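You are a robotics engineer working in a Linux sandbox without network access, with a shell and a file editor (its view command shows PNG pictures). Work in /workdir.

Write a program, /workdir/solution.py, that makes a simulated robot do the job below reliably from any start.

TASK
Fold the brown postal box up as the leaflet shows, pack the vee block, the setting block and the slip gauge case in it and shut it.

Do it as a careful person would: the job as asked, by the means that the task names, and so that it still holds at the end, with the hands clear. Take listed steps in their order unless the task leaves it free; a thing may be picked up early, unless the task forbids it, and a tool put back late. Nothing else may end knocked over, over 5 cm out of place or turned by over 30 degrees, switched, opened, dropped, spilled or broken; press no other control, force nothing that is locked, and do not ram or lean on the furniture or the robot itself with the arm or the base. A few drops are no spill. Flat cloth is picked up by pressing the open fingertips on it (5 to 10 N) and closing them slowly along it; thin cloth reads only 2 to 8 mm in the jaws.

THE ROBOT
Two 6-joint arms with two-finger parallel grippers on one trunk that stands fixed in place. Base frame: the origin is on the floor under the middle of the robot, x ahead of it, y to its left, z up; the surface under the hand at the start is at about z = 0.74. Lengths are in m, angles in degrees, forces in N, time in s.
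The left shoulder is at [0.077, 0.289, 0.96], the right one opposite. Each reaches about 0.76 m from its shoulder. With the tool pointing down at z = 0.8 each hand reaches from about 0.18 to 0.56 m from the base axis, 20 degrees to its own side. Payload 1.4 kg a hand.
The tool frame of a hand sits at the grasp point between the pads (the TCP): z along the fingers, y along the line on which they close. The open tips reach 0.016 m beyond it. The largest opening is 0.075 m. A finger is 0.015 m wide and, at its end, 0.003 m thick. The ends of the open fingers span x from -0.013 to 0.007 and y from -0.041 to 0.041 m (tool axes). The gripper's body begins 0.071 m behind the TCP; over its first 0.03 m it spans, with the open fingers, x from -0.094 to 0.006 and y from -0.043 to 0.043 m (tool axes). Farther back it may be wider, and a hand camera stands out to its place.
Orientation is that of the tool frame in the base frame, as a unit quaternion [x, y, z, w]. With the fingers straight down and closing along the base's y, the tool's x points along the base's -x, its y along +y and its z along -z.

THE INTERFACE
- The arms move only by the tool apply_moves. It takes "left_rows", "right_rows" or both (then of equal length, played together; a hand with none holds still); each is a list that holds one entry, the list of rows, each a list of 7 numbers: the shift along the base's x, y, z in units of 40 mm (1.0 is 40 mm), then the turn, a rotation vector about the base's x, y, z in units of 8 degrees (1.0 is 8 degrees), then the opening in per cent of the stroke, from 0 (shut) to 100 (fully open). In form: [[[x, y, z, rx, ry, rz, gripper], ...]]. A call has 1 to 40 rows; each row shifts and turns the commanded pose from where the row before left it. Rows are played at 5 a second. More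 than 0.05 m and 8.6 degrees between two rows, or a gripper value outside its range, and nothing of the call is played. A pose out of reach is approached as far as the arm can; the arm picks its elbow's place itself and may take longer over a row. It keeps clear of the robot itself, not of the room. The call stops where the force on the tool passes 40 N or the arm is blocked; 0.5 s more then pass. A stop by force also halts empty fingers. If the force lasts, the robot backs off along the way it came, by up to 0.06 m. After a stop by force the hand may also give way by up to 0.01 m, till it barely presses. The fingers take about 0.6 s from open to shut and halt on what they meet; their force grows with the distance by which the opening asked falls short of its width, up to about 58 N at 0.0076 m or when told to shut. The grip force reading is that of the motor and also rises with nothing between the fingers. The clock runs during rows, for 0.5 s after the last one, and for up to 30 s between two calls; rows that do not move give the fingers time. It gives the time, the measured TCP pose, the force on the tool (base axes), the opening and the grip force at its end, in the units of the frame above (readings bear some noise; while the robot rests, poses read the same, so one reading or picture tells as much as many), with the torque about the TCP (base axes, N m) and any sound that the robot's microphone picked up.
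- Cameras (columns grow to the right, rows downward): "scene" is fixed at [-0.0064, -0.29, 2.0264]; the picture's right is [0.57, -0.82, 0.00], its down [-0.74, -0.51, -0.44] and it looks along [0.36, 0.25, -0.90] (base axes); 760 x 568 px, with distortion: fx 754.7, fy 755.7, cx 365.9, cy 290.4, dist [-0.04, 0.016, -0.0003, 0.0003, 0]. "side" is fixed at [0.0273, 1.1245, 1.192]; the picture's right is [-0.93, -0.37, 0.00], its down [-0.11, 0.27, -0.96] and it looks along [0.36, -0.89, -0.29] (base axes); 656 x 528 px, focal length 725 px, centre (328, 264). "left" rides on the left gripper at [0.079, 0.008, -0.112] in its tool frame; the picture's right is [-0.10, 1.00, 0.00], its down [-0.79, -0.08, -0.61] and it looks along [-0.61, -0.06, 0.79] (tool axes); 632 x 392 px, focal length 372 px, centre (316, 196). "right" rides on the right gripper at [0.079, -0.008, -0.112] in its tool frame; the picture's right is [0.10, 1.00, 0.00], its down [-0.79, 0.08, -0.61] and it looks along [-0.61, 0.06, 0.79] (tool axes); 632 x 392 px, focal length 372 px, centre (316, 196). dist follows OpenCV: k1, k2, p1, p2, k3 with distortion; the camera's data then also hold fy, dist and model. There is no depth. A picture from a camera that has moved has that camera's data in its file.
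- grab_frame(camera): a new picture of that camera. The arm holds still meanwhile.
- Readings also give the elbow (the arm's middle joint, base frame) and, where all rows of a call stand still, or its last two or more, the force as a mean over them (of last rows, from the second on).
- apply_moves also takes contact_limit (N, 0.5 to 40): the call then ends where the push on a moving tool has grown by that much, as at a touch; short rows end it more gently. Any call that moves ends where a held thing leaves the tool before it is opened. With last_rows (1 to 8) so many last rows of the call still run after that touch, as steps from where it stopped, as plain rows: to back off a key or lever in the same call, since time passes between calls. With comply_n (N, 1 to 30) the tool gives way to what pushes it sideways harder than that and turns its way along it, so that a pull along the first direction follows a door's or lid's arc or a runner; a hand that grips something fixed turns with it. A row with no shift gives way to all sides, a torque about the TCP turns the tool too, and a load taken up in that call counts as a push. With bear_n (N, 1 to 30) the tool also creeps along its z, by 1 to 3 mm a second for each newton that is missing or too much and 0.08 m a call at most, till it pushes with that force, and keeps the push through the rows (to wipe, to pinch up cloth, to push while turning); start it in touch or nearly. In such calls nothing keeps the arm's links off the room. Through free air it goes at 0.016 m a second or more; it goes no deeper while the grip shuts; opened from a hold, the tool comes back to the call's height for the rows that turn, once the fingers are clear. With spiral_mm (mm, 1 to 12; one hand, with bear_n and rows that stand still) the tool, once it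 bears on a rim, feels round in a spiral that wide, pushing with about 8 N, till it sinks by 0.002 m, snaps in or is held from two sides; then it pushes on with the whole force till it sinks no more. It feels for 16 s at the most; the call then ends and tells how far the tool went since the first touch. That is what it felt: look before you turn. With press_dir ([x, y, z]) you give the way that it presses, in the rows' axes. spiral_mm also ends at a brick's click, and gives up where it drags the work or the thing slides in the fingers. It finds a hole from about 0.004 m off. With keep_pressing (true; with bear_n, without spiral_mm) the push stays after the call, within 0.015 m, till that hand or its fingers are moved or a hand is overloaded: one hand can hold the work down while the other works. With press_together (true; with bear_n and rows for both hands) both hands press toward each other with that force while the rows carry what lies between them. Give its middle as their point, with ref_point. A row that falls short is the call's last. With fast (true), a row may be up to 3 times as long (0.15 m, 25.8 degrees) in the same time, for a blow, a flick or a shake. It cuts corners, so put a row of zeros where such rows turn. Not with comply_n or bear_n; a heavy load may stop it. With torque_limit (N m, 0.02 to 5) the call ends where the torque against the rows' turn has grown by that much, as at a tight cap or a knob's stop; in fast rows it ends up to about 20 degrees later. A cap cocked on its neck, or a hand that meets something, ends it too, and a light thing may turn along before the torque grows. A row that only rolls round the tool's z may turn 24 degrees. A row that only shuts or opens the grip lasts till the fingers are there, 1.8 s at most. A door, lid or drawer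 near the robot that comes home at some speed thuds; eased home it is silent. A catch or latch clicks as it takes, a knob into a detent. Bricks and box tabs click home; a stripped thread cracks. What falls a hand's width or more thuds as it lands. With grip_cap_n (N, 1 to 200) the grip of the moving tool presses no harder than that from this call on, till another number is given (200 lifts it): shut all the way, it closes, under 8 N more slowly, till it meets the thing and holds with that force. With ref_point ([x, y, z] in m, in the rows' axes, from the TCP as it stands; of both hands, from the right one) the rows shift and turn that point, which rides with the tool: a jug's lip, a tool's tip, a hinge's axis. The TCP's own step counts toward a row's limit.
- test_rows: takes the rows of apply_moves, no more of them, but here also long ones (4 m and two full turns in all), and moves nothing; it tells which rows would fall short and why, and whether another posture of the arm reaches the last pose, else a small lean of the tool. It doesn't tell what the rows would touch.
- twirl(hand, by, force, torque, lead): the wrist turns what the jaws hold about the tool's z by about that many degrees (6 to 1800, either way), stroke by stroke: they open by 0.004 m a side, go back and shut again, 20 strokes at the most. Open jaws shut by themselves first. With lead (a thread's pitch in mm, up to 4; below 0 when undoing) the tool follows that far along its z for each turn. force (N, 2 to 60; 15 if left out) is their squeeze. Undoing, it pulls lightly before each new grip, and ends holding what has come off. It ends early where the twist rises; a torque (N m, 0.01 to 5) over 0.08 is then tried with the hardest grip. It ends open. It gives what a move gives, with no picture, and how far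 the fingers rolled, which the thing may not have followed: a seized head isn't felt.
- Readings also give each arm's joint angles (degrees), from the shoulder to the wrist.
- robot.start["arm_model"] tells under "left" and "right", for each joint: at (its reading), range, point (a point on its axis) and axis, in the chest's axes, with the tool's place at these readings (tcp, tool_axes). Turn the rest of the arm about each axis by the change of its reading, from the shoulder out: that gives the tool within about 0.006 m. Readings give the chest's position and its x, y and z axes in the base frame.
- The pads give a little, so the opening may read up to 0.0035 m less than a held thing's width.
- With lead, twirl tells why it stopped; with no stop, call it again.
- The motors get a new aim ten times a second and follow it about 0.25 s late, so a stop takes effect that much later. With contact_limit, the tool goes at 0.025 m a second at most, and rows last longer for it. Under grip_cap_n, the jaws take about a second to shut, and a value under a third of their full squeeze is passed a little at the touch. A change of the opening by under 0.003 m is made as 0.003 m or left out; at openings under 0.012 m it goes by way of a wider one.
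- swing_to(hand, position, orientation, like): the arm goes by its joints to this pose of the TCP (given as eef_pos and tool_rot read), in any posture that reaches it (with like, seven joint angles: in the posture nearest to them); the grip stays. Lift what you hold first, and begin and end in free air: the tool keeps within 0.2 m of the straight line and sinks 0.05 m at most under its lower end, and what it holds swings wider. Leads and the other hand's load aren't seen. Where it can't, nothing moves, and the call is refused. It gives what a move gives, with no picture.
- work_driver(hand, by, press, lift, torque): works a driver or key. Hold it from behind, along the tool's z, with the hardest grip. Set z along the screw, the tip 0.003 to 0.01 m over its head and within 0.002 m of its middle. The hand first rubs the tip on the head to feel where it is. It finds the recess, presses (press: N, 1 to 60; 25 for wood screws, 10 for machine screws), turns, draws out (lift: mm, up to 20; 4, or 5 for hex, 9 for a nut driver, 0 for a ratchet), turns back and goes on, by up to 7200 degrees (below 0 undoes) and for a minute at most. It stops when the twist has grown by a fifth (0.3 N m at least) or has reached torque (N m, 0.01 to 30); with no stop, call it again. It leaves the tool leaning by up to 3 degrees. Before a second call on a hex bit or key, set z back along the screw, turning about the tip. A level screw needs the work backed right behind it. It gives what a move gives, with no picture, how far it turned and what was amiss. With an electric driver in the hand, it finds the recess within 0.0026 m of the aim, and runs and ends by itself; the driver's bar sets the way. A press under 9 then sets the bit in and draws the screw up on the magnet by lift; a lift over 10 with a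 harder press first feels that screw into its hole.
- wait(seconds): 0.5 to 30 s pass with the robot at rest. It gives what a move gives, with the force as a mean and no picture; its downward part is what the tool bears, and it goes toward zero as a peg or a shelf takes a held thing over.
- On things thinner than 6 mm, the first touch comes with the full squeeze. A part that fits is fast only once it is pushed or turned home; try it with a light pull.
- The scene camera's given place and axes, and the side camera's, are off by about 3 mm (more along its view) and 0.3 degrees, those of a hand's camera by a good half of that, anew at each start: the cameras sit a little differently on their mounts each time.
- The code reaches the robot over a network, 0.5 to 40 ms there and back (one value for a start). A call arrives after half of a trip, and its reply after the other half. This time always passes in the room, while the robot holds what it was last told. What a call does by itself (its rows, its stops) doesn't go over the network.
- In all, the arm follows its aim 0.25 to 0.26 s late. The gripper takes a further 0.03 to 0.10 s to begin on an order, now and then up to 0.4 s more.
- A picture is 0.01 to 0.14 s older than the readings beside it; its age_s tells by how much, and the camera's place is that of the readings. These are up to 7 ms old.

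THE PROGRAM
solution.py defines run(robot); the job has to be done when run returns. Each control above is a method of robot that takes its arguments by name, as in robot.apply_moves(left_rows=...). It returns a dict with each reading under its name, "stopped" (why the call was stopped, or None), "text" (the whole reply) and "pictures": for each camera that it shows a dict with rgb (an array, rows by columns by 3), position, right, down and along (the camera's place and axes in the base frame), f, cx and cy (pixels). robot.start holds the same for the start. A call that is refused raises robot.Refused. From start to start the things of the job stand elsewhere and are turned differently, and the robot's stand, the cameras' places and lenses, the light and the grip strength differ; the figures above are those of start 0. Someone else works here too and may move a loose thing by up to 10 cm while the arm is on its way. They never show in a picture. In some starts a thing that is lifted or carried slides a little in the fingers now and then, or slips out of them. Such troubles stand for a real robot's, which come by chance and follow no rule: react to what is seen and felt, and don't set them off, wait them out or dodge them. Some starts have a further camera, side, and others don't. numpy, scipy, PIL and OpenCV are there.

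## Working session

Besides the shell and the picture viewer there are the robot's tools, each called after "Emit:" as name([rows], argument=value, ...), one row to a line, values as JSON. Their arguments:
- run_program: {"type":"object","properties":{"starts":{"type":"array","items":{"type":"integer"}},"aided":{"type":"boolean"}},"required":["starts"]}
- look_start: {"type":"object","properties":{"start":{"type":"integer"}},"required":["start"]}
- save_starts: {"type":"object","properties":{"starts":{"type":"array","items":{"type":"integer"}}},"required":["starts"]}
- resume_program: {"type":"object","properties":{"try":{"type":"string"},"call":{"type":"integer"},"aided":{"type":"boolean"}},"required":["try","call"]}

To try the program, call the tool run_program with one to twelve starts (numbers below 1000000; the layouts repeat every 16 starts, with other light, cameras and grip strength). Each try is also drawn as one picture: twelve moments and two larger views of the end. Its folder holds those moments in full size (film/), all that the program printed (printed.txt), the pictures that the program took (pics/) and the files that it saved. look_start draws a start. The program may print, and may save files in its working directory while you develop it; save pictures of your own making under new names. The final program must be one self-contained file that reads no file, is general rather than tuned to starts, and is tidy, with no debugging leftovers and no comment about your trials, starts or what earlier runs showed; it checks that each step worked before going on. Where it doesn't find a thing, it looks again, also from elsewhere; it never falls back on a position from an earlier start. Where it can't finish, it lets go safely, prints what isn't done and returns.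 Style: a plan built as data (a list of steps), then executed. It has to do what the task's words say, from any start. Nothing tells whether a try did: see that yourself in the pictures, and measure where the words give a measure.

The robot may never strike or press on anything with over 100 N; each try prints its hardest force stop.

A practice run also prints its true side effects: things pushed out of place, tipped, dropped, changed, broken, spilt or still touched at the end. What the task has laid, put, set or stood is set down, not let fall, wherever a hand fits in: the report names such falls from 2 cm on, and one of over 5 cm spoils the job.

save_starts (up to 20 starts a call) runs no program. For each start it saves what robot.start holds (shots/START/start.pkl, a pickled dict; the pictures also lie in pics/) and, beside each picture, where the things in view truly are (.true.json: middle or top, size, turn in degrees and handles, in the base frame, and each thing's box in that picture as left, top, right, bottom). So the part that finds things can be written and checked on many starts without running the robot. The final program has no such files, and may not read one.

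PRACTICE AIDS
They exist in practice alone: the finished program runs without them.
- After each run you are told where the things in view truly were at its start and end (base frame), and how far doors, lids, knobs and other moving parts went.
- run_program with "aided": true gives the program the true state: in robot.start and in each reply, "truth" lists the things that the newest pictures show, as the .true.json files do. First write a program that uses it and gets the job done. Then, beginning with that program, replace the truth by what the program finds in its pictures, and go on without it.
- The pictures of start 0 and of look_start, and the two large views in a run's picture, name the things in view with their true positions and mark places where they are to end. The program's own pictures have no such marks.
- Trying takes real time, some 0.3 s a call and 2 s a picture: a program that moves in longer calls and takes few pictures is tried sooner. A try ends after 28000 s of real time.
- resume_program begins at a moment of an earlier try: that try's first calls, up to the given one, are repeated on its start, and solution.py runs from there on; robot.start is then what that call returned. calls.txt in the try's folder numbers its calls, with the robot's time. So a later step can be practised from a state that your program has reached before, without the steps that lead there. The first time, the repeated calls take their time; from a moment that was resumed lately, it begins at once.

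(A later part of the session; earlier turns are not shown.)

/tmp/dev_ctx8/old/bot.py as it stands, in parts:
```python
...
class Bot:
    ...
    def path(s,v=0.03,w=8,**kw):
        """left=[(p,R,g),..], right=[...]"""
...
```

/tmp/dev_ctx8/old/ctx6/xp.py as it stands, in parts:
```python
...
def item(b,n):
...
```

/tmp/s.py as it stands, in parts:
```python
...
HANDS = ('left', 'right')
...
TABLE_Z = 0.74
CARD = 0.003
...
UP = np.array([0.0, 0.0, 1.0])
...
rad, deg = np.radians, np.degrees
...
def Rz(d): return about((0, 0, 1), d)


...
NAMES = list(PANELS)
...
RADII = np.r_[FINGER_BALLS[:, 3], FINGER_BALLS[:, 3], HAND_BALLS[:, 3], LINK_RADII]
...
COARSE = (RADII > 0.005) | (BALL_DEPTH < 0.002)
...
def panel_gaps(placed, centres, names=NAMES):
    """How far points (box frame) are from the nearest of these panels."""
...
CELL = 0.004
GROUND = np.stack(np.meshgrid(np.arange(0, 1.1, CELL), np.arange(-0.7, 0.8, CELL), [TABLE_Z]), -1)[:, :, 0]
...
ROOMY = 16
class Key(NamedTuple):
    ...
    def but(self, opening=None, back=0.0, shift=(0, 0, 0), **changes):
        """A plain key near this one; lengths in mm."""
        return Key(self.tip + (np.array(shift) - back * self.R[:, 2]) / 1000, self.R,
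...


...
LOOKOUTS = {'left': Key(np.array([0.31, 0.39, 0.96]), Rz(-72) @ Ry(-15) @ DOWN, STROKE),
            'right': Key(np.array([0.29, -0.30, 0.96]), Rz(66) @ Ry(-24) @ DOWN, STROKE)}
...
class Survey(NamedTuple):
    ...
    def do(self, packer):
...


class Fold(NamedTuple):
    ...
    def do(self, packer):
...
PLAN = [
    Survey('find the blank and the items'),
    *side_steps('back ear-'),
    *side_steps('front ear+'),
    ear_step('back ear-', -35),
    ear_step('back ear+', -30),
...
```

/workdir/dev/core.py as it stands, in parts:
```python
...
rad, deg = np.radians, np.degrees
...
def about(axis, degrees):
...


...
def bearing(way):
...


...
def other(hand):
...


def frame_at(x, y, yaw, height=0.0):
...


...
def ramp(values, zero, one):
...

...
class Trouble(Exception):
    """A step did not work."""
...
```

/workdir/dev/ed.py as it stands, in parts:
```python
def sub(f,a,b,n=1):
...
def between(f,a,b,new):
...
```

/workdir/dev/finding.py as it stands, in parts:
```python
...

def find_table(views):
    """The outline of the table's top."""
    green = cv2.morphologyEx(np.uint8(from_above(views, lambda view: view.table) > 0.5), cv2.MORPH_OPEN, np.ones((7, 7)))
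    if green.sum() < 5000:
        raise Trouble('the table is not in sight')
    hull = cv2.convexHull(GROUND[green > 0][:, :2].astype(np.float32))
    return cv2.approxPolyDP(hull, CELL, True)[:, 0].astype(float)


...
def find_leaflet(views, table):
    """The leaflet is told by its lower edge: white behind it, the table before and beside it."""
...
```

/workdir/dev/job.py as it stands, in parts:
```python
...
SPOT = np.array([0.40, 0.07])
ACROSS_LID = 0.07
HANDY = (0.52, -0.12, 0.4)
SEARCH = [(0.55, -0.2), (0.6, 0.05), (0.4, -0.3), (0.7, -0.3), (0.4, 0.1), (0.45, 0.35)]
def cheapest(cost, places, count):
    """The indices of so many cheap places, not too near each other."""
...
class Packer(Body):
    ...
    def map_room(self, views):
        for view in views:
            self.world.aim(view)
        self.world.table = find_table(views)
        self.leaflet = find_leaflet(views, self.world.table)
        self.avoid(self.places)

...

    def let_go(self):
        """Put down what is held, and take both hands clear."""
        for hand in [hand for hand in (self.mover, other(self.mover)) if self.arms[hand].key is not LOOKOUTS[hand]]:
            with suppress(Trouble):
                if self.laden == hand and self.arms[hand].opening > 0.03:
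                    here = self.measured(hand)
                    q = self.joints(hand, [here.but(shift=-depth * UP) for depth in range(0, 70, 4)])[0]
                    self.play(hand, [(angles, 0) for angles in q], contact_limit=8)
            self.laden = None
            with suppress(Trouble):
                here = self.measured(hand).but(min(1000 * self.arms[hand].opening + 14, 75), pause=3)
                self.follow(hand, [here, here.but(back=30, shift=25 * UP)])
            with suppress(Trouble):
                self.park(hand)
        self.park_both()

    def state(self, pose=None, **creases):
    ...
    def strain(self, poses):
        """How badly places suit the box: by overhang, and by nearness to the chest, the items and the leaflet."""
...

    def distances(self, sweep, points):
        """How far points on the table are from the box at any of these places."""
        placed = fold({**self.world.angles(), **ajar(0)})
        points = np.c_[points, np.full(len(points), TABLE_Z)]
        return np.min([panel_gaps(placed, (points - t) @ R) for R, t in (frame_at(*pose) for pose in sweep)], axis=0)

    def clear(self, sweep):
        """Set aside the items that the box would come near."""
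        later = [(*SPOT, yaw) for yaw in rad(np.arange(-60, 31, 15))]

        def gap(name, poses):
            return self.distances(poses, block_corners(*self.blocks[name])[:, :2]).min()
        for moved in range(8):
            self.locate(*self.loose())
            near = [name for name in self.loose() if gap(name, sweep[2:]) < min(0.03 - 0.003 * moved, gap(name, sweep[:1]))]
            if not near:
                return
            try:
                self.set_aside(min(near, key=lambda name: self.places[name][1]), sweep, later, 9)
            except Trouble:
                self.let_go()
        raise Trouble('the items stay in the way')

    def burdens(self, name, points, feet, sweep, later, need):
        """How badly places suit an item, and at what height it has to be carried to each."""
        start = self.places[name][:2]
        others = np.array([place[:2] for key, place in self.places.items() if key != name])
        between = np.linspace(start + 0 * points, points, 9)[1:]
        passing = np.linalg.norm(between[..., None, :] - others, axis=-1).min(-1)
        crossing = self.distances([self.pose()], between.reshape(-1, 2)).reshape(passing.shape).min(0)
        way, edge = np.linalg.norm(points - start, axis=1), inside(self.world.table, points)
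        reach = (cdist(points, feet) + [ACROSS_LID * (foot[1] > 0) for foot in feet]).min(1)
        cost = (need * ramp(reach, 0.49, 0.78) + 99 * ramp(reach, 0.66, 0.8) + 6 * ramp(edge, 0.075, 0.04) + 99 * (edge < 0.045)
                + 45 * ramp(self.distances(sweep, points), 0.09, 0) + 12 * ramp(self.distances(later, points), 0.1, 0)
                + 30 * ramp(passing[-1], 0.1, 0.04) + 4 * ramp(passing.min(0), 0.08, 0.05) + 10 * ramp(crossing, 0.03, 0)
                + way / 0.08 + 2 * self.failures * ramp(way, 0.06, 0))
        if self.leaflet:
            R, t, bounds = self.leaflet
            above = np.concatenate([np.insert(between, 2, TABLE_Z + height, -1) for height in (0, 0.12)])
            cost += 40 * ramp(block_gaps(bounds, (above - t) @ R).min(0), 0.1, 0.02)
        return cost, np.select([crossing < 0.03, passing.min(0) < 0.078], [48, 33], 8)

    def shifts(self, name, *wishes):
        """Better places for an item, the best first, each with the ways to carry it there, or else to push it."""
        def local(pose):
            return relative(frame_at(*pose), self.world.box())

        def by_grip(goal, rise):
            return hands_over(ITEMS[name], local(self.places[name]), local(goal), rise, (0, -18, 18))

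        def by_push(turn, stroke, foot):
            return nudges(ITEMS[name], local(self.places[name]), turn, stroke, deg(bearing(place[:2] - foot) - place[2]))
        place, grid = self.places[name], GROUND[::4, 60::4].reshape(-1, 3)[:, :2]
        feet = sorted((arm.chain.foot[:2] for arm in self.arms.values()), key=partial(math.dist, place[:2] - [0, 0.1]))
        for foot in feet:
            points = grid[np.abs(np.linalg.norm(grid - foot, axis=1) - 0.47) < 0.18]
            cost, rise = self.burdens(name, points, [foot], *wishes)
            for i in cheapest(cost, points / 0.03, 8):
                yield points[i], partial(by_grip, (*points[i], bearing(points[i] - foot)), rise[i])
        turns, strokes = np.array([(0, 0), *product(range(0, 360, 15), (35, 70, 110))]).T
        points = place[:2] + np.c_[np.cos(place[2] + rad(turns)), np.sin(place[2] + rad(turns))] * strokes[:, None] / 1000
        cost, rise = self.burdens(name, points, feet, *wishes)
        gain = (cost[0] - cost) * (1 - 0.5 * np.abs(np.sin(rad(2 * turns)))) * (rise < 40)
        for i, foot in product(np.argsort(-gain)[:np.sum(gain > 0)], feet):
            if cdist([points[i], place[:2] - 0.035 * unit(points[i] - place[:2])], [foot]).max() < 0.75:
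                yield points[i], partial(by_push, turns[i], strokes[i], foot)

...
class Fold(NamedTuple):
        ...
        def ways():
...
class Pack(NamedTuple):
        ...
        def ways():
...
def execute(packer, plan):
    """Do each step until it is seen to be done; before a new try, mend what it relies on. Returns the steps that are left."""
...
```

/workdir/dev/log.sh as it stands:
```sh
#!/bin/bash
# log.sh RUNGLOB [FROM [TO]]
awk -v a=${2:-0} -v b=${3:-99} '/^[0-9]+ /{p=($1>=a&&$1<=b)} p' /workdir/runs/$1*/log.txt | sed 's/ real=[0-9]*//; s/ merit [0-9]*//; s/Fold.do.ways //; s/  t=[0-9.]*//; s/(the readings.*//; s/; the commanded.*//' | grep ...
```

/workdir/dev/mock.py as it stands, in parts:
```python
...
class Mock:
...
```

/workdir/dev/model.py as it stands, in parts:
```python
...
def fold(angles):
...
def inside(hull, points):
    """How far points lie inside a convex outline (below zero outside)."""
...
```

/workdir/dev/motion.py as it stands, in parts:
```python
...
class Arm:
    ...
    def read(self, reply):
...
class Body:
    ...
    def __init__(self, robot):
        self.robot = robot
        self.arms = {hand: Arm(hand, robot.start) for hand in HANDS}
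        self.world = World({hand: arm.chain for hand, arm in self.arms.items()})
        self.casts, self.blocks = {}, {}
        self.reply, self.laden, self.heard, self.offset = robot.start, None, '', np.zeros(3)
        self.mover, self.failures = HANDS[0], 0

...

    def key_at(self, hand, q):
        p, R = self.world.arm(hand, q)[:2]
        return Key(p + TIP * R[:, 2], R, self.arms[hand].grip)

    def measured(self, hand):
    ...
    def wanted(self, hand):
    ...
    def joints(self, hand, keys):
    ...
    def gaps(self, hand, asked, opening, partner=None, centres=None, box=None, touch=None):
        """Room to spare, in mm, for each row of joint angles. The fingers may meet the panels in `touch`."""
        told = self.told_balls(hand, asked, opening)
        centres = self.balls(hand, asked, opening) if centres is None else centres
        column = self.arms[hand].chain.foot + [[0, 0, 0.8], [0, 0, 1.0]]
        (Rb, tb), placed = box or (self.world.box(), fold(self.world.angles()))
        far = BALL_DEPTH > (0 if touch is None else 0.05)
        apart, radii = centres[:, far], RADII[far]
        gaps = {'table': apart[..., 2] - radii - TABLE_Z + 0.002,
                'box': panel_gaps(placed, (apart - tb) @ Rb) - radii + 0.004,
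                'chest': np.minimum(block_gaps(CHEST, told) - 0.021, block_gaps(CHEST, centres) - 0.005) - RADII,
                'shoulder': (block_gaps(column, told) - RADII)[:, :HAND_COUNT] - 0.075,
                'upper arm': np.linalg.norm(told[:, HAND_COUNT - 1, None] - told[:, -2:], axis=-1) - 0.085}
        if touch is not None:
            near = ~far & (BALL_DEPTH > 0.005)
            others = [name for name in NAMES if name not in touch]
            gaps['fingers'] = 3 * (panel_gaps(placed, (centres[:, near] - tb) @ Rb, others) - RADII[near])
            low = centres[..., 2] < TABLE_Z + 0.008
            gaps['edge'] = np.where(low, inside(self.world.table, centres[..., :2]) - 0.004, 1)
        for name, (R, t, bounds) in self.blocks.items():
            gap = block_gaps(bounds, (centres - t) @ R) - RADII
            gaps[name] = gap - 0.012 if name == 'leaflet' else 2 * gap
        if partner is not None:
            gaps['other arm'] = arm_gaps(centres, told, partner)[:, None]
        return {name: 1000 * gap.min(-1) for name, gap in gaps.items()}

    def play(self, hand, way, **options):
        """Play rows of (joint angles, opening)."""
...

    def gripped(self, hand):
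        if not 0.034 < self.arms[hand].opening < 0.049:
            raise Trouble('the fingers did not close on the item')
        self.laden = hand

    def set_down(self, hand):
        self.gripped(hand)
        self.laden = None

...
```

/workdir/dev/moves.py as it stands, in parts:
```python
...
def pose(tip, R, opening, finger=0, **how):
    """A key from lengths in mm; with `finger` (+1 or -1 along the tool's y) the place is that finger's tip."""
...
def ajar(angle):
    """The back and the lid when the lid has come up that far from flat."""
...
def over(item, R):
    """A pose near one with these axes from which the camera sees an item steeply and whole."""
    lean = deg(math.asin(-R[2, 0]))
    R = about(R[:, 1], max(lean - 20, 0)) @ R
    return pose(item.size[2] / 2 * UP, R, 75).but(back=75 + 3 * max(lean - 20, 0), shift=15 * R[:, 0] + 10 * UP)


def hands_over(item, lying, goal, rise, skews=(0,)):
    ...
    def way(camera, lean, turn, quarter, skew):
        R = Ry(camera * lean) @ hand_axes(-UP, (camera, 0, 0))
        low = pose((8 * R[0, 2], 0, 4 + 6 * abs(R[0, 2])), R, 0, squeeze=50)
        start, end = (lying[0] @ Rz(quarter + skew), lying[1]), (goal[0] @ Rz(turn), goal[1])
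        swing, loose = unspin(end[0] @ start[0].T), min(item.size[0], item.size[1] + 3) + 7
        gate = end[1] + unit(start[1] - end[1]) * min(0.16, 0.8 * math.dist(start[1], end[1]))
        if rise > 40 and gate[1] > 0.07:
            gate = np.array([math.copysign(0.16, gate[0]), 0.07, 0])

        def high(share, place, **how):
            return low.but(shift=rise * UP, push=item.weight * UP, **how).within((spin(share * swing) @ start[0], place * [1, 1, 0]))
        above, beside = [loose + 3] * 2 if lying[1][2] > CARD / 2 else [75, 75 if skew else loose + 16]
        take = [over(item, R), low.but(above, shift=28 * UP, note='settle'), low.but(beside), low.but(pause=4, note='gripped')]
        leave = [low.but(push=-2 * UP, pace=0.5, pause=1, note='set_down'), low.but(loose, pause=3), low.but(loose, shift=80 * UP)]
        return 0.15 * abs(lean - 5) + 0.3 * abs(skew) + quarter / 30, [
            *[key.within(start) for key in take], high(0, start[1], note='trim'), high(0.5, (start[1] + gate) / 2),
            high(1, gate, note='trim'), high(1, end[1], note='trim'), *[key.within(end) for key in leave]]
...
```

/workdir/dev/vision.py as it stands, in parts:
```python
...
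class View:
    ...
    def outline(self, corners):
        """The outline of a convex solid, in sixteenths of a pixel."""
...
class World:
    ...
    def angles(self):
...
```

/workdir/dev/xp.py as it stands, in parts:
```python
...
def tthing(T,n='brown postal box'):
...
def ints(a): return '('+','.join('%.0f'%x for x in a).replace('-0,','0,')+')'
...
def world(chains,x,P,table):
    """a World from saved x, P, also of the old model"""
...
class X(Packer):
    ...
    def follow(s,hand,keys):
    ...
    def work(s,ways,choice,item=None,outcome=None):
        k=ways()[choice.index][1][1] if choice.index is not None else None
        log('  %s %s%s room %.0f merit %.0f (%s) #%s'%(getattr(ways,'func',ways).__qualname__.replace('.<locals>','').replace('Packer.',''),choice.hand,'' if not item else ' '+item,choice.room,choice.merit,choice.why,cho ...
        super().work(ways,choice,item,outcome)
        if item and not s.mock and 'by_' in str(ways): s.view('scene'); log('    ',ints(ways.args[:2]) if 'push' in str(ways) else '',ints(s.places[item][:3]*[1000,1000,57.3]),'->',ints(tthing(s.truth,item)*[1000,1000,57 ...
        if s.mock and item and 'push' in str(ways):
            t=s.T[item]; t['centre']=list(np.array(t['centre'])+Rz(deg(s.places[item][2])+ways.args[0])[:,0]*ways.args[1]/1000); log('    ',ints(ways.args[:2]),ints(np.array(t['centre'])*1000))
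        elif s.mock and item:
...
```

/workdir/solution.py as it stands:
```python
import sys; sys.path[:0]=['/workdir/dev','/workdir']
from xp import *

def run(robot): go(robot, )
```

```bash
cd /workdir && cat > /tmp/e.py <<'E'
import sys; sys.path.insert(0,'dev')
from ed import *
sub('moves','''    lean = deg(math.asin(-R[2, 0]))
    R = about(R[:, 1], max(lean - 20, 0)) @ R
    return pose(item.size[2] / 2 * UP, R, 75).but(back=75 + 3 * max(lean - 20, 0), shift=15 * R[:, 0] + 10 * UP)''',
'''    excess = max(deg(math.asin(-R[2, 0])) - 20, 0)
    R = about(R[:, 1], excess) @ R
    return pose(item.size[2] / 2 * UP, R, 75).but(back=75 + 3 * excess, shift=(15 + 3 * excess) * R[:, 0] + (10 + excess / 2) * UP)''')
sub('moves','''        if rise > 40 and gate[1] > 0.07:''','''        if end[1][2] > CARD / 2 and gate[1] > 0.07:''')
sub('job','ACROSS_LID = 0.07\n','')
between('job','    def distances(self','    def clear(self','''    def distances(self, sweep, points, names=NAMES):
        """How far points on the table are from the box at any of these places."""
        placed = fold({**self.world.angles(), **ajar(0)})
        points = np.insert(points, 2, TABLE_Z, -1)
        return np.min([panel_gaps(placed, (points - t) @ R, names) for R, t in (frame_at(*pose) for pose in sweep)], axis=0)

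''')
sub('job','def burdens(self, name, points, feet, sweep','def burdens(self, name, points, sweep')
sub('job','''        crossing = self.distances([self.pose()], between.reshape(-1, 2)).reshape(passing.shape).min(0)
''','''        crossing, by_lid = (self.distances([self.pose()], between, names).min(0) for names in (NAMES, ['back', 'lid']))
''')
sub('job','''        reach = (cdist(points, feet) + [ACROSS_LID * (foot[1] > 0) for foot in feet]).min(1)
''','''        left, right = cdist(self.feet(), points)
        reach = right - 0.3 * np.maximum(right - left, 0)
''')
sub('job','''                + way / 0.08 + 2''','''                + 99 * ramp(by_lid, 0.045, 0.02) * (self.world.angles()['back'] > 7) + way / 0.08 + 2''')
between('job','        place, grid = self.places[name], GROUND','        turns, strokes =','''        place, grid = self.places[name], GROUND[::4, 60::4].reshape(-1, 3)[:, :2]
        feet = sorted(self.feet(), key=partial(math.dist, place[:2] - [0, 0.1]))
        for foot in feet:
            points = grid[np.abs(np.linalg.norm(grid - foot, axis=1) - 0.47) < 0.18]
            cost, rise = self.burdens(name, points, *wishes)
            for i in cheapest(cost, points / 0.03, 8):
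                if cost[i] < 99:
                    yield points[i], partial(by_grip, (*points[i], bearing(points[i] - self.feet()[1])), rise[i])
                    yield points[i], partial(by_grip, (*points[i], bearing(points[i] - foot)), rise[i])
''')
sub('job','self.burdens(name, points, feet, *wishes)','self.burdens(name, points, *wishes)')
sub('motion','''    def key_at(self, hand, q):''','''    def feet(self):
        return [self.arms[hand].chain.foot[:2] for hand in HANDS]

    def key_at(self, hand, q):''')
sub('motion','self.casts, self.blocks = {}, {}','self.casts, self.blocks, self.bounds = {}, {}, None')
sub('motion','''        for name, (R, t, bounds) in self.blocks.items():''','''        if self.bounds is not None:
            gaps['walls'] = inside(self.bounds, centres[:, COARSE, :2]) - RADII[COARSE] + ROOMY / 1000
        for name, (R, t, bounds) in self.blocks.items():''')
sub('job','''        self.leaflet = find_leaflet(views, self.world.table)
''','''        self.bounds = outline([*self.world.table, *[foot + ELBOW_ROOM * Rz(a)[:2, 0] for foot in self.feet() for a in range(0, 360, 30)]])
        self.leaflet = find_leaflet(views, self.world.table)
''')
sub('job','HANDY =','ELBOW_ROOM = 0.34\nHANDY =')
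sub('finding','''    hull = cv2.convexHull(GROUND[green > 0][:, :2].astype(np.float32))
    return cv2.approxPolyDP(hull, CELL, True)[:, 0].astype(float)
''','''    return outline(GROUND[green > 0][:, :2])
''')
sub('finding','def find_table(views):','''def outline(points):
    return cv2.approxPolyDP(cv2.convexHull(np.float32(points)), CELL, True)[:, 0].astype(float)


def find_table(views):''')
E
cat dev/ed.py; python3 /tmp/e.py
```

```text
def sub(f,a,b,n=1):
    f='/workdir/dev/%s.py'%f; s=open(f).read(); assert s.count(a)>=1,(f,a); open(f,'w').write(s.replace(a,b) if n==0 else s.replace(a,b,n))
def between(f,a,b,new):
    f='/workdir/dev/%s.py'%f; s=open(f).read(); i=s.index(a); j=s.index(b,i); open(f,'w').write(s[:i]+new+s[j:])
```

```bash
cd /workdir && cat > /tmp/e.py <<'E'
import sys; sys.path.insert(0,'dev')
from ed import *
between('job','            for i in cheapest(cost, points / 0.03, 8):','        turns, strokes =','''            for i, towards in product(cheapest(cost, points / 0.03, 8), (self.feet()[1], foot)):
                if cost[i] < 99:
                    yield points[i], partial(by_grip, (*points[i], bearing(points[i] - towards)), rise[i])
''')
between('job','    def let_go(self):','            self.laden = None','''    def let_go(self):
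        """Put back what is held, and take both hands clear."""
        for hand in [hand for hand in (self.mover, other(self.mover)) if self.arms[hand].key is not LOOKOUTS[hand]]:
            if self.laden and self.arms[hand].opening > 0.03:
                here, taken = self.measured(hand), self.laden
                with suppress(Trouble):
                    self.follow(hand, [taken._replace(tip=np.r_[key.tip[:2], taken.tip[2] + 0.055], R=key.R) for key in (here, taken)])
                with suppress(Trouble):
                    q = self.joints(hand, [self.measured(hand).but(shift=-depth * UP) for depth in range(0, 70, 4)])[0]
                    self.play(hand, [(angles, 0) for angles in q], contact_limit=8)
''')
sub('motion','''    def gripped(self, hand):
        if not 0.034 < self.arms[hand].opening < 0.049:
            raise Trouble('the fingers did not close on the item')
        self.laden = hand

    def set_down(self, hand):
        self.gripped(hand)
''','''    def gripped(self, hand):
        if not 0.034 < self.arms[hand].opening < 0.049:
            raise Trouble('the item is not in the fingers')
        self.laden = self.laden or self.wanted(hand)

    def set_down(self, hand):
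        self.gripped(hand)
''')
E
python3 /tmp/e.py; cat > dev/fuzz.py <<'E'
"""kinematic fuzz of the packing: python3 dev/fuzz.py SEED COUNT"""
from mock import *
import time
def fuzz(a):
    n,seed=a; rng=np.random.default_rng([n,seed]); d=f'/tmp/mock/f{n}_{seed}'; os.makedirs(d,exist_ok=True); os.chdir(d); open('log.txt','w')
    try:
        b=xp.go(Mock(n),last=0)
        A={'side-':90,'side+':90,'front ear-':90,'front ear+':90,'back ear-':88,'back ear+':88,'front':90,'top':90,'inner':90,'back':22,'lid':22,'flap':65,'wing-':93,'wing+':93}
        P=np.array([[x,y,rad(18)] for x in np.arange(.38,.49,.02) for y in np.arange(-.02,.17,.02)]); b.world.x[:17]=b.state(P[0],**A)
        pl=b.places; b.places={k:np.r_[2,2,0,0] for k in pl}; pose=P[(b.strain(P)+np.abs((P[:,:2]-job.SPOT)/[.02,.04]).sum(1)).argmin()]; b.world.x[:3]=pose; b.places=pl
        done=[]
        for k in job.ITEMS:
            t=b.T[k]; c=np.array(t['centre'][:2])
            for j in range(500):
                p=c+rng.uniform(-1,1,2)*(.04+j*.0004)
                if b.distances([pose],p[None])[0]>.06 and inside(b.world.table,p)>.04 and all(math.dist(p,q)>.075 for q in done) and min(math.dist(p,f) for f in b.feet())<.73: break
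            done.append(p); t['centre']=[*p,.75]; t['yaw']=rng.uniform(-90,90); b.places[k]=np.r_[xp.tthing(b.truth,k),0]
        xp.log('ITEMS',[xp.ints(p*1000) for p in done]); t0=time.time()
        left=job.execute(b,job.PLAN[25:28]); xp.log('LEFT',[s.what for s in left[:1]],round(time.time()-t0))
    except Exception:
        import traceback; xp.log(traceback.format_exc()[-900:])
    r=open('log.txt').read()
    print(n,seed,'box',r.count('move_box'),'carry',r.count('shifts.by_grip'),'push',r.count('by_push'),'leftpack',r.count('Pack.do.ways left'),[l for l in r.split('\n') if ': ' in l][:1],r.strip().split('\n')[-1],flush=True)
if __name__=='__main__':
    from multiprocessing import get_context
    from model import inside
    with get_context('fork').Pool(2) as p: p.map(fuzz,[(n,int(sys.argv[1])) for n in (map(int,sys.argv[2:]) if sys.argv[2:] else range(16))],1)
E
time python3 dev/fuzz.py 0
```

```text
left: []
0 0 box 1 carry 0 push 0 leftpack 0 [] LEFT [] 2
left: []
1 0 box 1 carry 1 push 0 leftpack 0 [] LEFT [] 3
left: []
3 0 box 1 carry 1 push 0 leftpack 1 [] LEFT [] 2
left: []
2 0 box 0 carry 1 push 1 leftpack 0 [] LEFT [] 4
left: []
5 0 box 1 carry 0 push 1 leftpack 1 [] LEFT [] 5
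left: []
4 0 box 0 carry 1 push 2 leftpack 0 [] LEFT [] 7
left: []
6 0 box 1 carry 1 push 0 leftpack 1 [] LEFT [] 3
left: []
7 0 box 1 carry 0 push 0 leftpack 1 [] LEFT [] 2
left: []
8 0 box 1 carry 1 push 0 leftpack 2 [] LEFT [] 3
left: []
9 0 box 0 carry 1 push 1 leftpack 0 [] LEFT [] 4
left: []
11 0 box 1 carry 0 push 0 leftpack 0 [] LEFT [] 3
left: []
12 0 box 1 carry 1 push 0 leftpack 1 [] LEFT [] 2
left: []
13 0 box 1 carry 0 push 0 leftpack 1 [] LEFT [] 3
left: []
10 0 box 0 carry 1 push 2 leftpack 0 [] LEFT [] 12
left: []
14 0 box 1 carry 1 push 0 leftpack 0 [] LEFT [] 3
left: []
15 0 box 0 carry 1 push 1 leftpack 0 [] LEFT [] 4
real	0m36.615s
user	1m9.100s
sys	0m0.295s
```

```bash
cd /workdir && grep -h -A4 "Pack.do.ways left" runs/1[0-4]*/log.txt | grep -v "^--\|sight\|^2[5-8]" | cut -c1-120 | head -24; python3 - <<'E'
import sys; sys.path.insert(0,'dev')
from ed import *
sub('xp',"t=s.T[item]; t['centre']=list(np.array(t['centre'])+Rz(deg(s.places[item][2])+ways.args[0])[:,0]*ways.args[1]/1000);","t=s.T[item]; t['centre']=list(np.array(t['centre'])+Rz(deg(s.places[item][2])+ways.args[0]+np.random.normal(0,10))[:,0]*ways.args[1]/1000*np.random.uniform(.6,1.1)); t['yaw']+=np.random.normal(0,20);")
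E
for s in 1 2 3 4 5; do python3 dev/fuzz.py $s | grep -v "^left" | awk '$6+$8>3 || $0 !~ /\[\] LEFT \[\]/'; done
```

```text
  Pack.do.ways left slip gauge case room 16 merit 112 (vee block) #20 (403,94,-13)
    => i158 box(-1,0,-0) peak 14 | err w-+16
    lies at (3,40,1) v161
  Pack.do.ways left slip gauge case room 17 merit 113 (joints) #18 (398,108,-11)
    => i186 box(0,0,-0) peak 12
    lies at (-3,39,-1) v189
  Pack.do.ways left slip gauge case room 16 merit 111 (vee block) #55 (399,135,3)
    => i175 box(1,0,0) peak 13
    lies at (-3,39,-3) v178
  Pack.do.ways left slip gauge case room 18 merit 113 (other arm) #51 (398,70,-13)
    => i183 box(0,0,-0) peak 11
    lies at (-5,39,-1) v187
  Fold.do.ways left room 16 merit 111 (joints) #9 (398,70,-13)
  Pack.do.ways left vee block room 19 merit 115 (joints) #90 (435,71,-14)
    => i151 box(0,0,-0) peak 14
    lies at (33,-19,-180) v154
  Pack.do.ways left vee block room 18 merit 115 (joints) #90 (438,74,-13)
    => i152 box(0,0,-0) peak 14
    lies at (30,-20,177) v155
  Pack.do.ways left vee block room 21 merit 113 (box) #94 (438,75,-13)
pack the vee block: the vee block is gone from its place
    => i158 box(0,0,0) peak 7
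  Pack.do.ways right setting block room 18 merit 115 (joints) #45 (438,75,-13)
4 1 box 0 carry 2 push 2 leftpack 0 [] LEFT [] 7
8 1 box 1 carry 1 push 3 leftpack 1 [] LEFT [] 10
4 3 box 0 carry 0 push 4 leftpack 0 ['pack the slip gauge case: the slip gauge case is out of reach'] LEFT [] 20
15 3 box 0 carry 2 push 2 leftpack 0 [] LEFT [] 9
2 4 box 0 carry 1 push 4 leftpack 0 [] LEFT [] 14
8 4 box 1 carry 0 push 4 leftpack 0 [] LEFT [] 12
2 5 box 0 carry 0 push 4 leftpack 1 [] LEFT [] 12
4 5 box 0 carry 1 push 3 leftpack 0 [] LEFT [] 12
```

```bash
cd /workdir && cat dev/tab.py; python3 dev/tab.py 'fold the side' 134 | cut -c1-150; python3 dev/tab.py 'crease the wing' 134 | cut -c1-150
```

```text
"""python3 dev/tab.py 'regex of step' [first run]: the last work line and outcome of each attempt"""
import sys,glob,re
first=int(sys.argv[2]) if len(sys.argv)>2 else 0
for d in sorted(glob.glob('/workdir/runs/*')):
    if int(d[14:17])<first: continue
    try: L=open(d+'/log.txt').read().split('\n')
    except: continue
    blocks=[]
    for l in L:
        if re.match(r'\d+ ',l): blocks.append([l])
        elif blocks: blocks[-1].append(l)
    for b in blocks:
        if re.search(sys.argv[1],b[0]):
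            k=[i for i,l in enumerate(b) if 'do.ways' in l]
            if k: print(d[14:],re.sub(r' +t=\S+| real.*','',b[0]),'|',' '.join(re.sub(r' merit.*?#',' #',re.sub(r'\S*ways |box\(-?[01],-?[01],-?[01]\) |=> i\d+','',l.strip()))[:70] for l in b[k[-1]:] if l.strip() and not l.strip().startswith(('LEFT','TEXT','(','sight')))[:140])
134_start18 3 fold the side- over call=63 | left room 24 #15 (403,111,138)  box(10,0,1) s-=70 peak 16
134_start18 7 fold the side+ over call=122 | left room 18 #14 (400,104,129)  box(-3,0,-0) s+=67 peak 12 | err s+-6
134_start18 7 fold the side+ over call=132 | left room 17 #14 (402,102,129) fold the side+ over: stopped in row 27 (left hand): the force on the t  bo
134_start20 3 fold the side- over call=63 | left room 17 #14 (403,87,-54) fold the side- over: stopped in row 26 (left hand): the force on the t  box(
134_start20 7 fold the side+ over call=193 | left room 31 #15 (411,74,-55)  box(-14,2,0) s+=68 peak 16 | err s+-5
134_start21 3 fold the side- over call=82 | left room 27 #5 (374,75,127)  box(9,0,1) s-=70 peak 16
134_start21 7 fold the side+ over call=143 | left room 23 #14 (366,86,133)  box(-3,0,-0) s+=70 peak 11 | err s+-6
134_start22 3 fold the side- over call=64 | left room 29 #14 (362,151,-46)  s-=71 peak 10
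134_start22 7 fold the side+ over call=158 | left room 30 #15 (402,51,-54)  box(-9,1,-0) s+=70 peak 17 | err s+-5
134_start26 3 fold the side- over call=72 | left room 26 #14 (382,150,-54)  box(2,0,0) s-=69 peak 12
134_start26 7 fold the side+ over call=121 | left room 23 #15 (386,153,-51)  box(-11,1,0) s+=69 peak 17
134_start28 3 fold the side- over call=62 | right room 29 #12 (386,64,-56)  box(10,2,1) s-=65 peak 11
134_start28 3 fold the side- over call=73 | right room 17 #22 (394,57,-54)  box(3,-1,0) s-=73 peak 11 | err s--5
134_start28 7 fold the side+ over call=131 | left room 28 #15 (399,93,-47)  box(-10,1,-0) s+=69 peak 16
136_start20 3 fold the side- over call=63 | left room 17 #14 (403,87,-54)  box(22,2,-2) s-=73 peak 35
137_start20 3 fold the side- over call=63 | left room 16 #4 (403,87,-54) fold the side- over: stopped in row 24 (left hand): the force on the t  box(1
138_start20 3 fold the side- over call=63 | left room 16 #13 (403,87,-54)  s-=76 peak 18
139_start20 3 fold the side- over call=63 | left room 16 #13 (403,87,-54)  s-=71 peak 12
139_start20 7 fold the side+ over call=116 | left room 33 #15 (406,84,-53)  box(-15,1,-0) s+=66 peak 11 | err s+-5
143_start17 3 fold the side- over call=93 | left room 27 #15 (399,92,127)  box(8,1,1) s-=71 peak 12
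143_start17 7 fold the side+ over call=143 | right room 16 #2 (388,105,132)  box(-9,0,0) s+=66 peak 11
143_start17 7 fold the side+ over call=155 | right room 21 #2 (394,98,132)  s+=74 peak 10
143_start19 3 fold the side- over call=52 | left room 14 #2 (398,86,-68)  box(2,0,0) s-=67 peak 11
143_start19 7 fold the side+ over call=116 | left room 30 #15 (421,190,-54)  box(-20,2,-1) s+=62 peak 10
143_start19 7 fold the side+ over call=127 | left room 32 #15 (411,208,-56)  box(-7,1,-0) s+=73 peak 8
143_start22 3 fold the side- over call=61 | left room 21 #14 (360,113,-39)  box(8,0,0) s-=64 peak 10
143_start22 3 fold the side- over call=72 | left room 20 #14 (366,108,-39)  s-=73 peak 11
143_start22 7 fold the side+ over call=121 | left room 15 #5 (368,107,-39)  box(-22,2,-1) s+=64 peak 8
143_start23 3 fold the side- over call=93 | right room 18 #12 (382,80,-50)  box(11,1,1) s-=64 peak 12 | err s--5
143_start23 3 fold the side- over call=104 | right room 24 #12 (390,72,-48)  box(3,0,0) s-=74 peak 11 | err s--5
143_start23 7 fold the side+ over call=152 | left room 27 #15 (395,65,-48)  box(-49,7,-5) peak 11
143_start23 7 fold the side+ over call=163 | left room 22 #5 (368,106,-53)  box(-17,1,-0) s+=69 peak 10
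143_start24 3 fold the side- over call=137 | left room 14 #14 (370,71,-38)  box(4,0,0) s-=67 peak 11
143_start24 7 fold the side+ over call=195 | left room 21 #15 (380,91,-54)  box(-18,2,-1) s+=63 peak 10
143_start24 7 fold the side+ over call=206 | left room 24 #5 (371,107,-55)  box(-12,0,-0) s+=71 peak 8
143_start26 3 fold the side- over call=72 | left room 19 #14 (394,151,-55)  box(5,1,-0) s-=67 peak 11
143_start26 7 fold the side+ over call=120 | left room 27 #15 (399,146,-55)  box(-11,1,-1) s+=70 peak 9
134_start18 23 crease the wing- call=388 | left room 18 #15 (403,99,26)  w-=94 peak 22 | err w-+16
134_start18 24 crease the wing+ call=398 | left room 10 #24 (402,98,26)  w+=95 peak 24 | err w-+17
134_start20 23 crease the wing- call=421 | left room 16 #15 (408,136,25)  w-=93 peak 20 | err fr-16 w-+15
134_start20 24 crease the wing+ call=431 | left room 5 #24 (407,136,25)  box(-5,-1,1) w+=93 peak 23 | err w-+15
134_start21 23 crease the wing- call=414 | left room 20 #15 (413,99,21)  box(1,2,1) w-=95 peak 21
134_start21 24 crease the wing+ call=424 | left room 10 #24 (413,101,22)  w+=94 peak 25
134_start26 23 crease the wing- call=433 | left room 19 #15 (410,133,24)  w-=92 peak 22
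134_start26 24 crease the wing+ call=450 | left room 7 #24 (409,132,24)  box(-2,-1,0) w+=92 peak 24
134_start28 23 crease the wing- call=382 | left room 17 #15 (392,92,19)  w-=92 peak 21
134_start28 24 crease the wing+ call=393 | left room 10 #24 (392,91,19)  box(-2,0,0) w+=94 peak 25
143_start17 23 crease the wing- call=399 | left room 17 #15 (404,97,19)  w-=95 peak 20
143_start17 24 crease the wing+ call=411 | left room 12 #24 (403,98,19)  box(-49,2,-4) w+=46 peak 22
143_start17 24 crease the wing+ call=423 | left room 4 #16 (356,83,16)  box(-33,-6,1) peak 22
143_start17 24 crease the wing+ call=434 | left room 15 #24 (402,72,15)  box(-10,-2,3) w+=88 peak 23
143_start19 23 crease the wing- call=369 | left room 17 #17 (439,73,15)  w-=95 peak 21 | err fl+25
143_start19 24 crease the wing+ call=390 | left room 18 #14 (439,73,15)  box(-6,-3,3) w+=89 peak 23 | err fl+25
143_start22 23 crease the wing- call=369 | left room 19 #5 (403,97,26)  box(3,-1,-3) w-=63 peak 20
143_start22 23 crease the wing- call=380 | left room 17 #15 (406,97,22)  box(1,-1,-2) w-=85 peak 21
143_start22 23 crease the wing- call=391 | left room 18 #15 (407,96,21)  w-=95 peak 20
143_start22 24 crease the wing+ call=403 | left room 8 #24 (407,95,20)  box(-3,0,1) w+=94 peak 22
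143_start23 23 crease the wing- call=400 | left room 16 #5 (393,90,26)  w-=92 peak 20 | err w-+15
143_start23 24 crease the wing+ call=411 | left room 10 #24 (393,90,26)  box(-2,0,0) w+=96 peak 23 | err w-+15
143_start24 23 crease the wing- call=450 | left room 20 #15 (418,95,27)  box(-2,0,-1) w-=93 peak 21
143_start24 24 crease the wing+ call=461 | left room 12 #24 (416,94,26)  w+=95 peak 23
143_start26 23 crease the wing- call=407 | left room 18 #15 (435,95,19)  box(-1,-2,-1) w-=90 peak 21
143_start26 24 crease the wing+ call=425 | left room 15 #24 (435,93,18)  box(-6,-1,2) w+=90 peak 23
```

```bash
cd /workdir && ls dev/old; cat dev/sol.sh; dev/log.sh 143_start23 7 7 | cut -c1-160;  dev/log.sh 143_start17 24 24 | cut -c1-160; dev/sol.sh "resume=('143_start23',7), last=7, detail=('fold the',), tries=1"
```

```text
bot.py
cal0.py
ctx6
fing0.py
fing1.py
fit0.py
flips.py
kin.py
motion.py
shape.py
solution_run140.py
xp.py
xq.py
#!/bin/bash
cat > /workdir/solution.py <<F
import sys; sys.path[:0]=['/workdir/dev','/workdir']
from xp import *
$2
def run(robot): go(robot, $1)
F
7 fold the side+ over call=152
  left room 27 (chest) #15 (395,65,-48)
    => i56 box(-49,7,-5) peak 11
7 fold the side+ over call=163
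  left room 22 (chest) #5 (368,106,-53)
    => i60 box(-17,1,-0) s+=69 peak 10
24 crease the wing+ call=411
  left room 12 (joints) #24 (403,98,19)
    => i145 box(-49,2,-4) w+=46 peak 22
24 crease the wing+ call=423
  left room 4 (box) #16 (356,83,16)
    => i149 box(-33,-6,1) peak 22
24 crease the wing+ call=434
  move_box.by_grip left room 18 (joints) #97 (325,68,17)
    => i154 box(2,1,0) peak 6
  left room 15 (joints) #24 (402,72,15)
    => i158 box(-10,-2,3) w+=88 peak 23
```

Emit:
resume_program(try="143_start23", call=152, aided=true)

```text
start 23: the program ran to its end; ended at 355 s after 26 calls; force stops 0; side effects: none; picture: runs/144_start23/film.png
truly, at the start (base frame, m): brown postal box middle [0.376, 0.185, 0.741], turned -56.0 degrees; vee block middle [0.565, -0.147, 0.752], turned -65.0 degrees; brown postal box inside top [0.377, 0.186, 0.743], turned -56.0 degrees; setting block middle [0.505, -0.09, 0.75], turned 25.0 degrees; slip gauge case middle [0.554, 0.016, 0.751], turned 26.0 degrees; brown postal box left back ear middle [0.394, 0.318, 0.741], turned to 0.0 degrees (shut 90.0, open 0.0); brown postal box left side middle [0.319, 0.268, 0.741], turned to 0.0 degrees (shut 90.0, open 0.0); brown postal box back wall middle [0.451, 0.236, 0.741], turned to -0.0 degrees (shut 90.0, open 0.0); brown postal box left lid wing middle [0.472, 0.361, 0.741], turned to 0.0 degrees (shut 90.0, open 0.0); brown postal box left front ear middle [0.243, 0.216, 0.741], turned to 0.0 degrees (shut 90.0, open 0.0); brown postal box lid middle [0.521, 0.284, 0.741], turned to 0.0 degrees (shut 90.0, open 0.0); brown postal box front wall middle [0.301, 0.134, 0.741], turned to -0.0 degrees (shut 90.0, open 0.0); brown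 postal box wall top middle [0.282, 0.121, 0.741], turned to 0.0 degrees (shut 90.0, open 0.0); brown postal box right back ear middle [0.507, 0.153, 0.741], turned to 0.0 degrees (shut 90.0, open 0.0); brown postal box right side middle [0.432, 0.102, 0.741], turned to 0.0 degrees (shut 90.0, open 0.0); brown postal box inner wall middle [0.264, 0.109, 0.741], turned to 0.0 degrees (shut 90.0, open 0.0)
truly, at the end (base frame, m): brown postal box middle [0.383, 0.076, 0.742], turned -49.0 degrees; vee block middle [0.565, -0.147, 0.752], turned -65.0 degrees; brown postal box inside top [0.385, 0.077, 0.743], turned -49.0 degrees; setting block middle [0.505, -0.09, 0.75], turned 25.0 degrees; slip gauge case middle [0.637, -0.079, 0.751], turned 21.0 degrees; brown postal box left back ear middle [0.393, 0.2, 0.76], turned to -15.6 degrees (shut 90.0, open 0.0); brown postal box left lid wing middle [0.459, 0.262, 0.742], turned to 0.0 degrees (shut 90.0, open 0.0); brown postal box left side middle [0.33, 0.137, 0.761], turned to 90.6 degrees (shut 90.0, open 0.0); brown postal box right front ear middle [0.374, -0.053, 0.758], turned to -6.4 degrees (shut 90.0, open 0.0); brown postal box inner wall middle [0.281, -0.013, 0.742], turned to -0.0 degrees (shut 90.0, open 0.0); brown postal box lid middle [0.516, 0.191, 0.741], turned to 0.0 degrees (shut 90.0, open 0.0); brown postal box left front ear middle [0.255, 0.09, 0.761], turned to -35.2 degrees (shut 90.0, open 0.0); brown postal box back wall middle [0.452, 0.135, 0.741], turned to -0.0 degrees (shut 90.0, open 0.0); brown postal box wall top middle [0.298, 0.001, 0.742], turned to 0.3 degrees (shut 90.0, open 0.0); brown postal box lid flap middle [0.578, 0.245, 0.742], turned to 0.0 degrees (shut 90.0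, open 0.0); brown postal box front wall middle [0.315, 0.016, 0.742], turned to 0.1 degrees (shut 90.0, open 0.0)
truly, parts that move: brown postal box left back ear turns from 90 (shut) to 0 (open) degrees: 0 at the start, -39.1 to 61.8 on the way, -15.6 at the end; brown postal box left side turns from 90 (shut) to 0 (open) degrees: 0 at the start, 0 to 151.6 on the way, 90.6 at the end; brown postal box back wall turns from 90 (shut) to 0 (open) degrees: -0 at the start, -0.1 to 0.1 on the way, -0 at the end; brown postal box left lid wing turns from 90 (shut) to 0 (open) degrees: 0 at the start, -0.1 to 0 on the way, 0 at the end; brown postal box left front ear turns from 90 (shut) to 0 (open) degrees: 0 at the start, -35.7 to 0.1 on the way, -35.2 at the end; brown postal box lid turns from 90 (shut) to 0 (open) degrees: 0 at the start, -0.1 to 0.1 on the way, 0 at the end; brown postal box front wall turns from 90 (shut) to 0 (open) degrees: -0 at the start, -0 to 0.2 on the way, 0.1 at the end; brown postal box wall top turns from 90 (shut) to 0 (open) degrees: 0 at the start, 0 to 0.3 on the way, 0.3 at the end
left: []
```

```bash
cd /workdir && dev/log.sh 144_start23 | cut -c1-170; grep -n "^def rakes" -A28 dev/old/ctx6/moves.py 2>/dev/null | head -40
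```

```text
7 fold the side+ over call=152
  left room 27 (chest) #15 (395,65,-48)
   (82,0,57) l d(1,-1,-3) F(0,0,1) g75/0 a(0,0,0) box(0,-4,0) s-=91 s+=52 fe-=-35 fe+=-6 be-=-16
   (82,0,12) l d(-2,-1,-3) F(0,0,1) g75/0 a(0,1,0) box(0,-4,0) 
   (82,0,12) l d(-1,0,-3) F(0,0,1) g75/0 a(0,0,0) box(0,-4,0) 
   (75,0,11) l d(-1,0,-3) F(0,0,1) g75/0 a(0,1,0) box(0,-5,0) 
   (75,0,5) l d(-1,-1,2) F(1,0,-1) g75/0 a(0,0,0) box(0,-5,0) 
   (75,0,7) l d(-4,-2,-3) F(0,0,-15) g74/0 a(0,1,0) R(4,0,19) box(0,-5,0) 
   (66,0,12) l d(-2,-1,-1) F(0,0,-13) g60/0 a(0,1,0) box(-2,-4,0) s+=75
   (58,0,16) l d(-2,0,-1) F(1,0,-12) g51/0 a(0,1,0) box(-5,-3,0) s+=94
   (53,0,14) l d(0,-1,-2) F(0,0,-11) g38/0 a(1,0,-0) box(-8,-3,0) s+=110
   (50,0,12) l d(-3,-3,-5) F(-3,0,-13) g31/0 a(0,1,-0) box(-8,-3,0) s+=119
   (49,0,11) l d(-3,-4,-6) F(-4,1,-17) g27/0 a(-1,1,-0) R(0,-1,20) box(-8,-3,0) s+=125
   (52,0,14) l d(0,0,-2) F(0,0,-11) g35/0 a(0,1,-0) box(-8,-3,0) s+=112
   (69,0,18) l d(0,-3,-2) F(-1,1,-13) g70/0 a(-1,0,0) box(-9,-3,0) s+=69
   (73,0,21) l d(11,1,21) F(2,-1,-6) g73/0 a(0,-3,-0) box(-16,-3,-1) 
   (73,0,66) l d(3,-1,1) F(-1,1,0) g73/0 a(-1,-1,0) box(-16,-3,-1) 
    => i56 box(-16,2,-1) s+=68 peak 20
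LEFT [] t=355
264:def rakes(name, angles, length, strokes):
265-    """Press one finger on the card inside a standing panel, close the other over the panel, and press it flat."""
266-    out, along = on_panel(name, {}, 0)[1].T[:2]
267-    raised = [{key: s * angles[key] for key in ('back', 'lid')} for s in ((1, 0.6, 0.3, 0) if 'wing' in name else (0,))]
268-
269-    def way(place, tilt, camera):
270-        def at(anchor, lean, opening, down=0, inward=0, state={}, above=1.5, **how):
271-            R = about(out, tilt) @ about(np.cross(UP, out), -lean) @ hand_axes(-UP, camera * along)
272-            tip = on_panel(name, state, -anchor, place, 1.5)[0] + (above - 1.5) * UP
273-            return pose(tip, R, opening, -np.sign(R[:, 1] @ out), push=-down * UP - inward * out, **how)
274-
275-        def stroke(anchor, top):
276-            hold = min(length - 4, 0.6 * anchor)
277-
278-            def over(angle, **how):
279-                span = anchor + hold * np.exp(1j * rad(angle))
280-                return at(anchor, deg(np.angle(span)), abs(span), 12 + angle / 11, angle / 25 - 2, **how)
281-            return [at(anchor, 6, 75, above=6), at(anchor, 6, 75, above=0), at(anchor, 6, 75, 18),
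282-                    at(anchor, 18, 0.95 * anchor + 0.5 * length, 20, 1, pace=0.6), over(95, pace=0.5), over(120, pace=0.2),
283-                    *[over(angle, pace=0.4, note=str(angle)) for angle in range(135, top, 15)], over(top, pause=3, note='top'), over(top - 20),
284-                    at(anchor, 26, 70, 16, pace=0.3, pause=2), at(anchor, 18, 75, above=6, note='open')]
285-        first, last = min(strokes[0][0], 60 - length * math.cos(rad(angles[name]))), strokes[-1][0]
286-        near = [at(first, 6, 75, state=state, above=7) for state in raised]
287-        clear = [at(last, 18, 75, state=state, above=8) for state in raised[::-1]]
288-        return 0.3 * abs(tilt) + 0.05 * abs(place), [
289-            near[0].but(shift=45 * UP), *near, near[-1].but(note='settle'),
290-            *[key for both in strokes for key in stroke(*both)], *clear, clear[-1].but(shift=45 * UP)]
291-    return variants(way, place=(-20, 0, 20), tilt=(-24, -12, 0, 12, 24), camera=(-1, 1))
292-
```

```bash
cd /workdir && dev/sol.sh "resume=('143_start23',7), last=7, detail=('fold the',), tries=1" "
_f=X.follow
def f(s,hand,keys):
    if len(keys)>8:
        a,b=keys[-3],keys[-2]
        mid=[Key(a.tip+t*(b.tip-a.tip),spin(t*unspin(b.R@a.R.T))@a.R,a.opening+t*(b.opening-a.opening),a.push+t*(b.push-a.push),squeeze=22) for t in (.2,.4,.6,.8)]
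        keys=keys[:-2]+mid+[b,b,b,keys[-1]]
    _f(s,hand,keys)
X.follow=f
"
```

```text
(no output)
```

Emit:
resume_program(try="143_start23", call=152, aided=true)

```text
start 23: the program ran to its end; ended at 359 s after 32 calls; force stops 0; side effects: none; picture: runs/145_start23/film.png
truly, at the start (base frame, m): brown postal box middle [0.376, 0.185, 0.741], turned -56.0 degrees; vee block middle [0.565, -0.147, 0.752], turned -65.0 degrees; brown postal box inside top [0.377, 0.186, 0.743], turned -56.0 degrees; setting block middle [0.505, -0.09, 0.75], turned 25.0 degrees; slip gauge case middle [0.554, 0.016, 0.751], turned 26.0 degrees; brown postal box left back ear middle [0.394, 0.318, 0.741], turned to 0.0 degrees (shut 90.0, open 0.0); brown postal box left side middle [0.319, 0.268, 0.741], turned to 0.0 degrees (shut 90.0, open 0.0); brown postal box back wall middle [0.451, 0.236, 0.741], turned to -0.0 degrees (shut 90.0, open 0.0); brown postal box left lid wing middle [0.472, 0.361, 0.741], turned to 0.0 degrees (shut 90.0, open 0.0); brown postal box left front ear middle [0.243, 0.216, 0.741], turned to 0.0 degrees (shut 90.0, open 0.0); brown postal box lid middle [0.521, 0.284, 0.741], turned to 0.0 degrees (shut 90.0, open 0.0); brown postal box front wall middle [0.301, 0.134, 0.741], turned to -0.0 degrees (shut 90.0, open 0.0); brown postal box wall top middle [0.282, 0.121, 0.741], turned to 0.0 degrees (shut 90.0, open 0.0); brown postal box right back ear middle [0.507, 0.153, 0.741], turned to 0.0 degrees (shut 90.0, open 0.0); brown postal box right side middle [0.432, 0.102, 0.741], turned to 0.0 degrees (shut 90.0, open 0.0); brown postal box inner wall middle [0.264, 0.109, 0.741], turned to 0.0 degrees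 (shut 90.0, open 0.0)
truly, at the end (base frame, m): brown postal box middle [0.383, 0.074, 0.742], turned -49.0 degrees; vee block middle [0.565, -0.147, 0.752], turned -65.0 degrees; brown postal box inside top [0.384, 0.075, 0.743], turned -49.0 degrees; setting block middle [0.505, -0.09, 0.75], turned 25.0 degrees; slip gauge case middle [0.637, -0.079, 0.751], turned 21.0 degrees; brown postal box left back ear middle [0.393, 0.198, 0.76], turned to -15.6 degrees (shut 90.0, open 0.0); brown postal box left lid wing middle [0.458, 0.26, 0.742], turned to 0.0 degrees (shut 90.0, open 0.0); brown postal box left side middle [0.329, 0.136, 0.761], turned to 90.7 degrees (shut 90.0, open 0.0); brown postal box right front ear middle [0.372, -0.053, 0.759], turned to -6.4 degrees (shut 90.0, open 0.0); brown postal box inner wall middle [0.28, -0.014, 0.742], turned to -0.0 degrees (shut 90.0, open 0.0); brown postal box lid middle [0.516, 0.19, 0.742], turned to 0.0 degrees (shut 90.0, open 0.0); brown postal box left front ear middle [0.254, 0.089, 0.761], turned to -35.3 degrees (shut 90.0, open 0.0); brown postal box back wall middle [0.451, 0.134, 0.742], turned to -0.0 degrees (shut 90.0, open 0.0); brown postal box wall top middle [0.297, 0.0, 0.742], turned to 0.3 degrees (shut 90.0, open 0.0); brown postal box lid flap middle [0.577, 0.243, 0.741], turned to 0.0 degrees (shut 90.0, open 0.0); brown postal box front wall middle [0.314, 0.015, 0.742], turned to 0.1 degrees (shut 90.0, open 0.0)
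truly, parts that move: brown postal box left back ear turns from 90 (shut) to 0 (open) degrees: 0 at the start, -15.7 to 0 on the way, -15.6 at the end; brown postal box left side turns from 90 (shut) to 0 (open) degrees: 0 at the start, 0 to 90.8 on the way, 90.7 at the end; brown postal box back wall turns from 90 (shut) to 0 (open) degrees: -0 at the start, -0 to -0 on the way, -0 at the end; brown postal box left lid wing turns from 90 (shut) to 0 (open) degrees: 0 at the start, 0 to 0 on the way, 0 at the end; brown postal box left front ear turns from 90 (shut) to 0 (open) degrees: 0 at the start, -35.3 to 0 on the way, -35.3 at the end; brown postal box lid turns from 90 (shut) to 0 (open) degrees: 0 at the start, 0 to 0 on the way, 0 at the end; brown postal box front wall turns from 90 (shut) to 0 (open) degrees: -0 at the start, -0 to 0.2 on the way, 0.1 at the end; brown postal box wall top turns from 90 (shut) to 0 (open) degrees: 0 at the start, 0 to 0.3 on the way, 0.3 at the end
left: []
```

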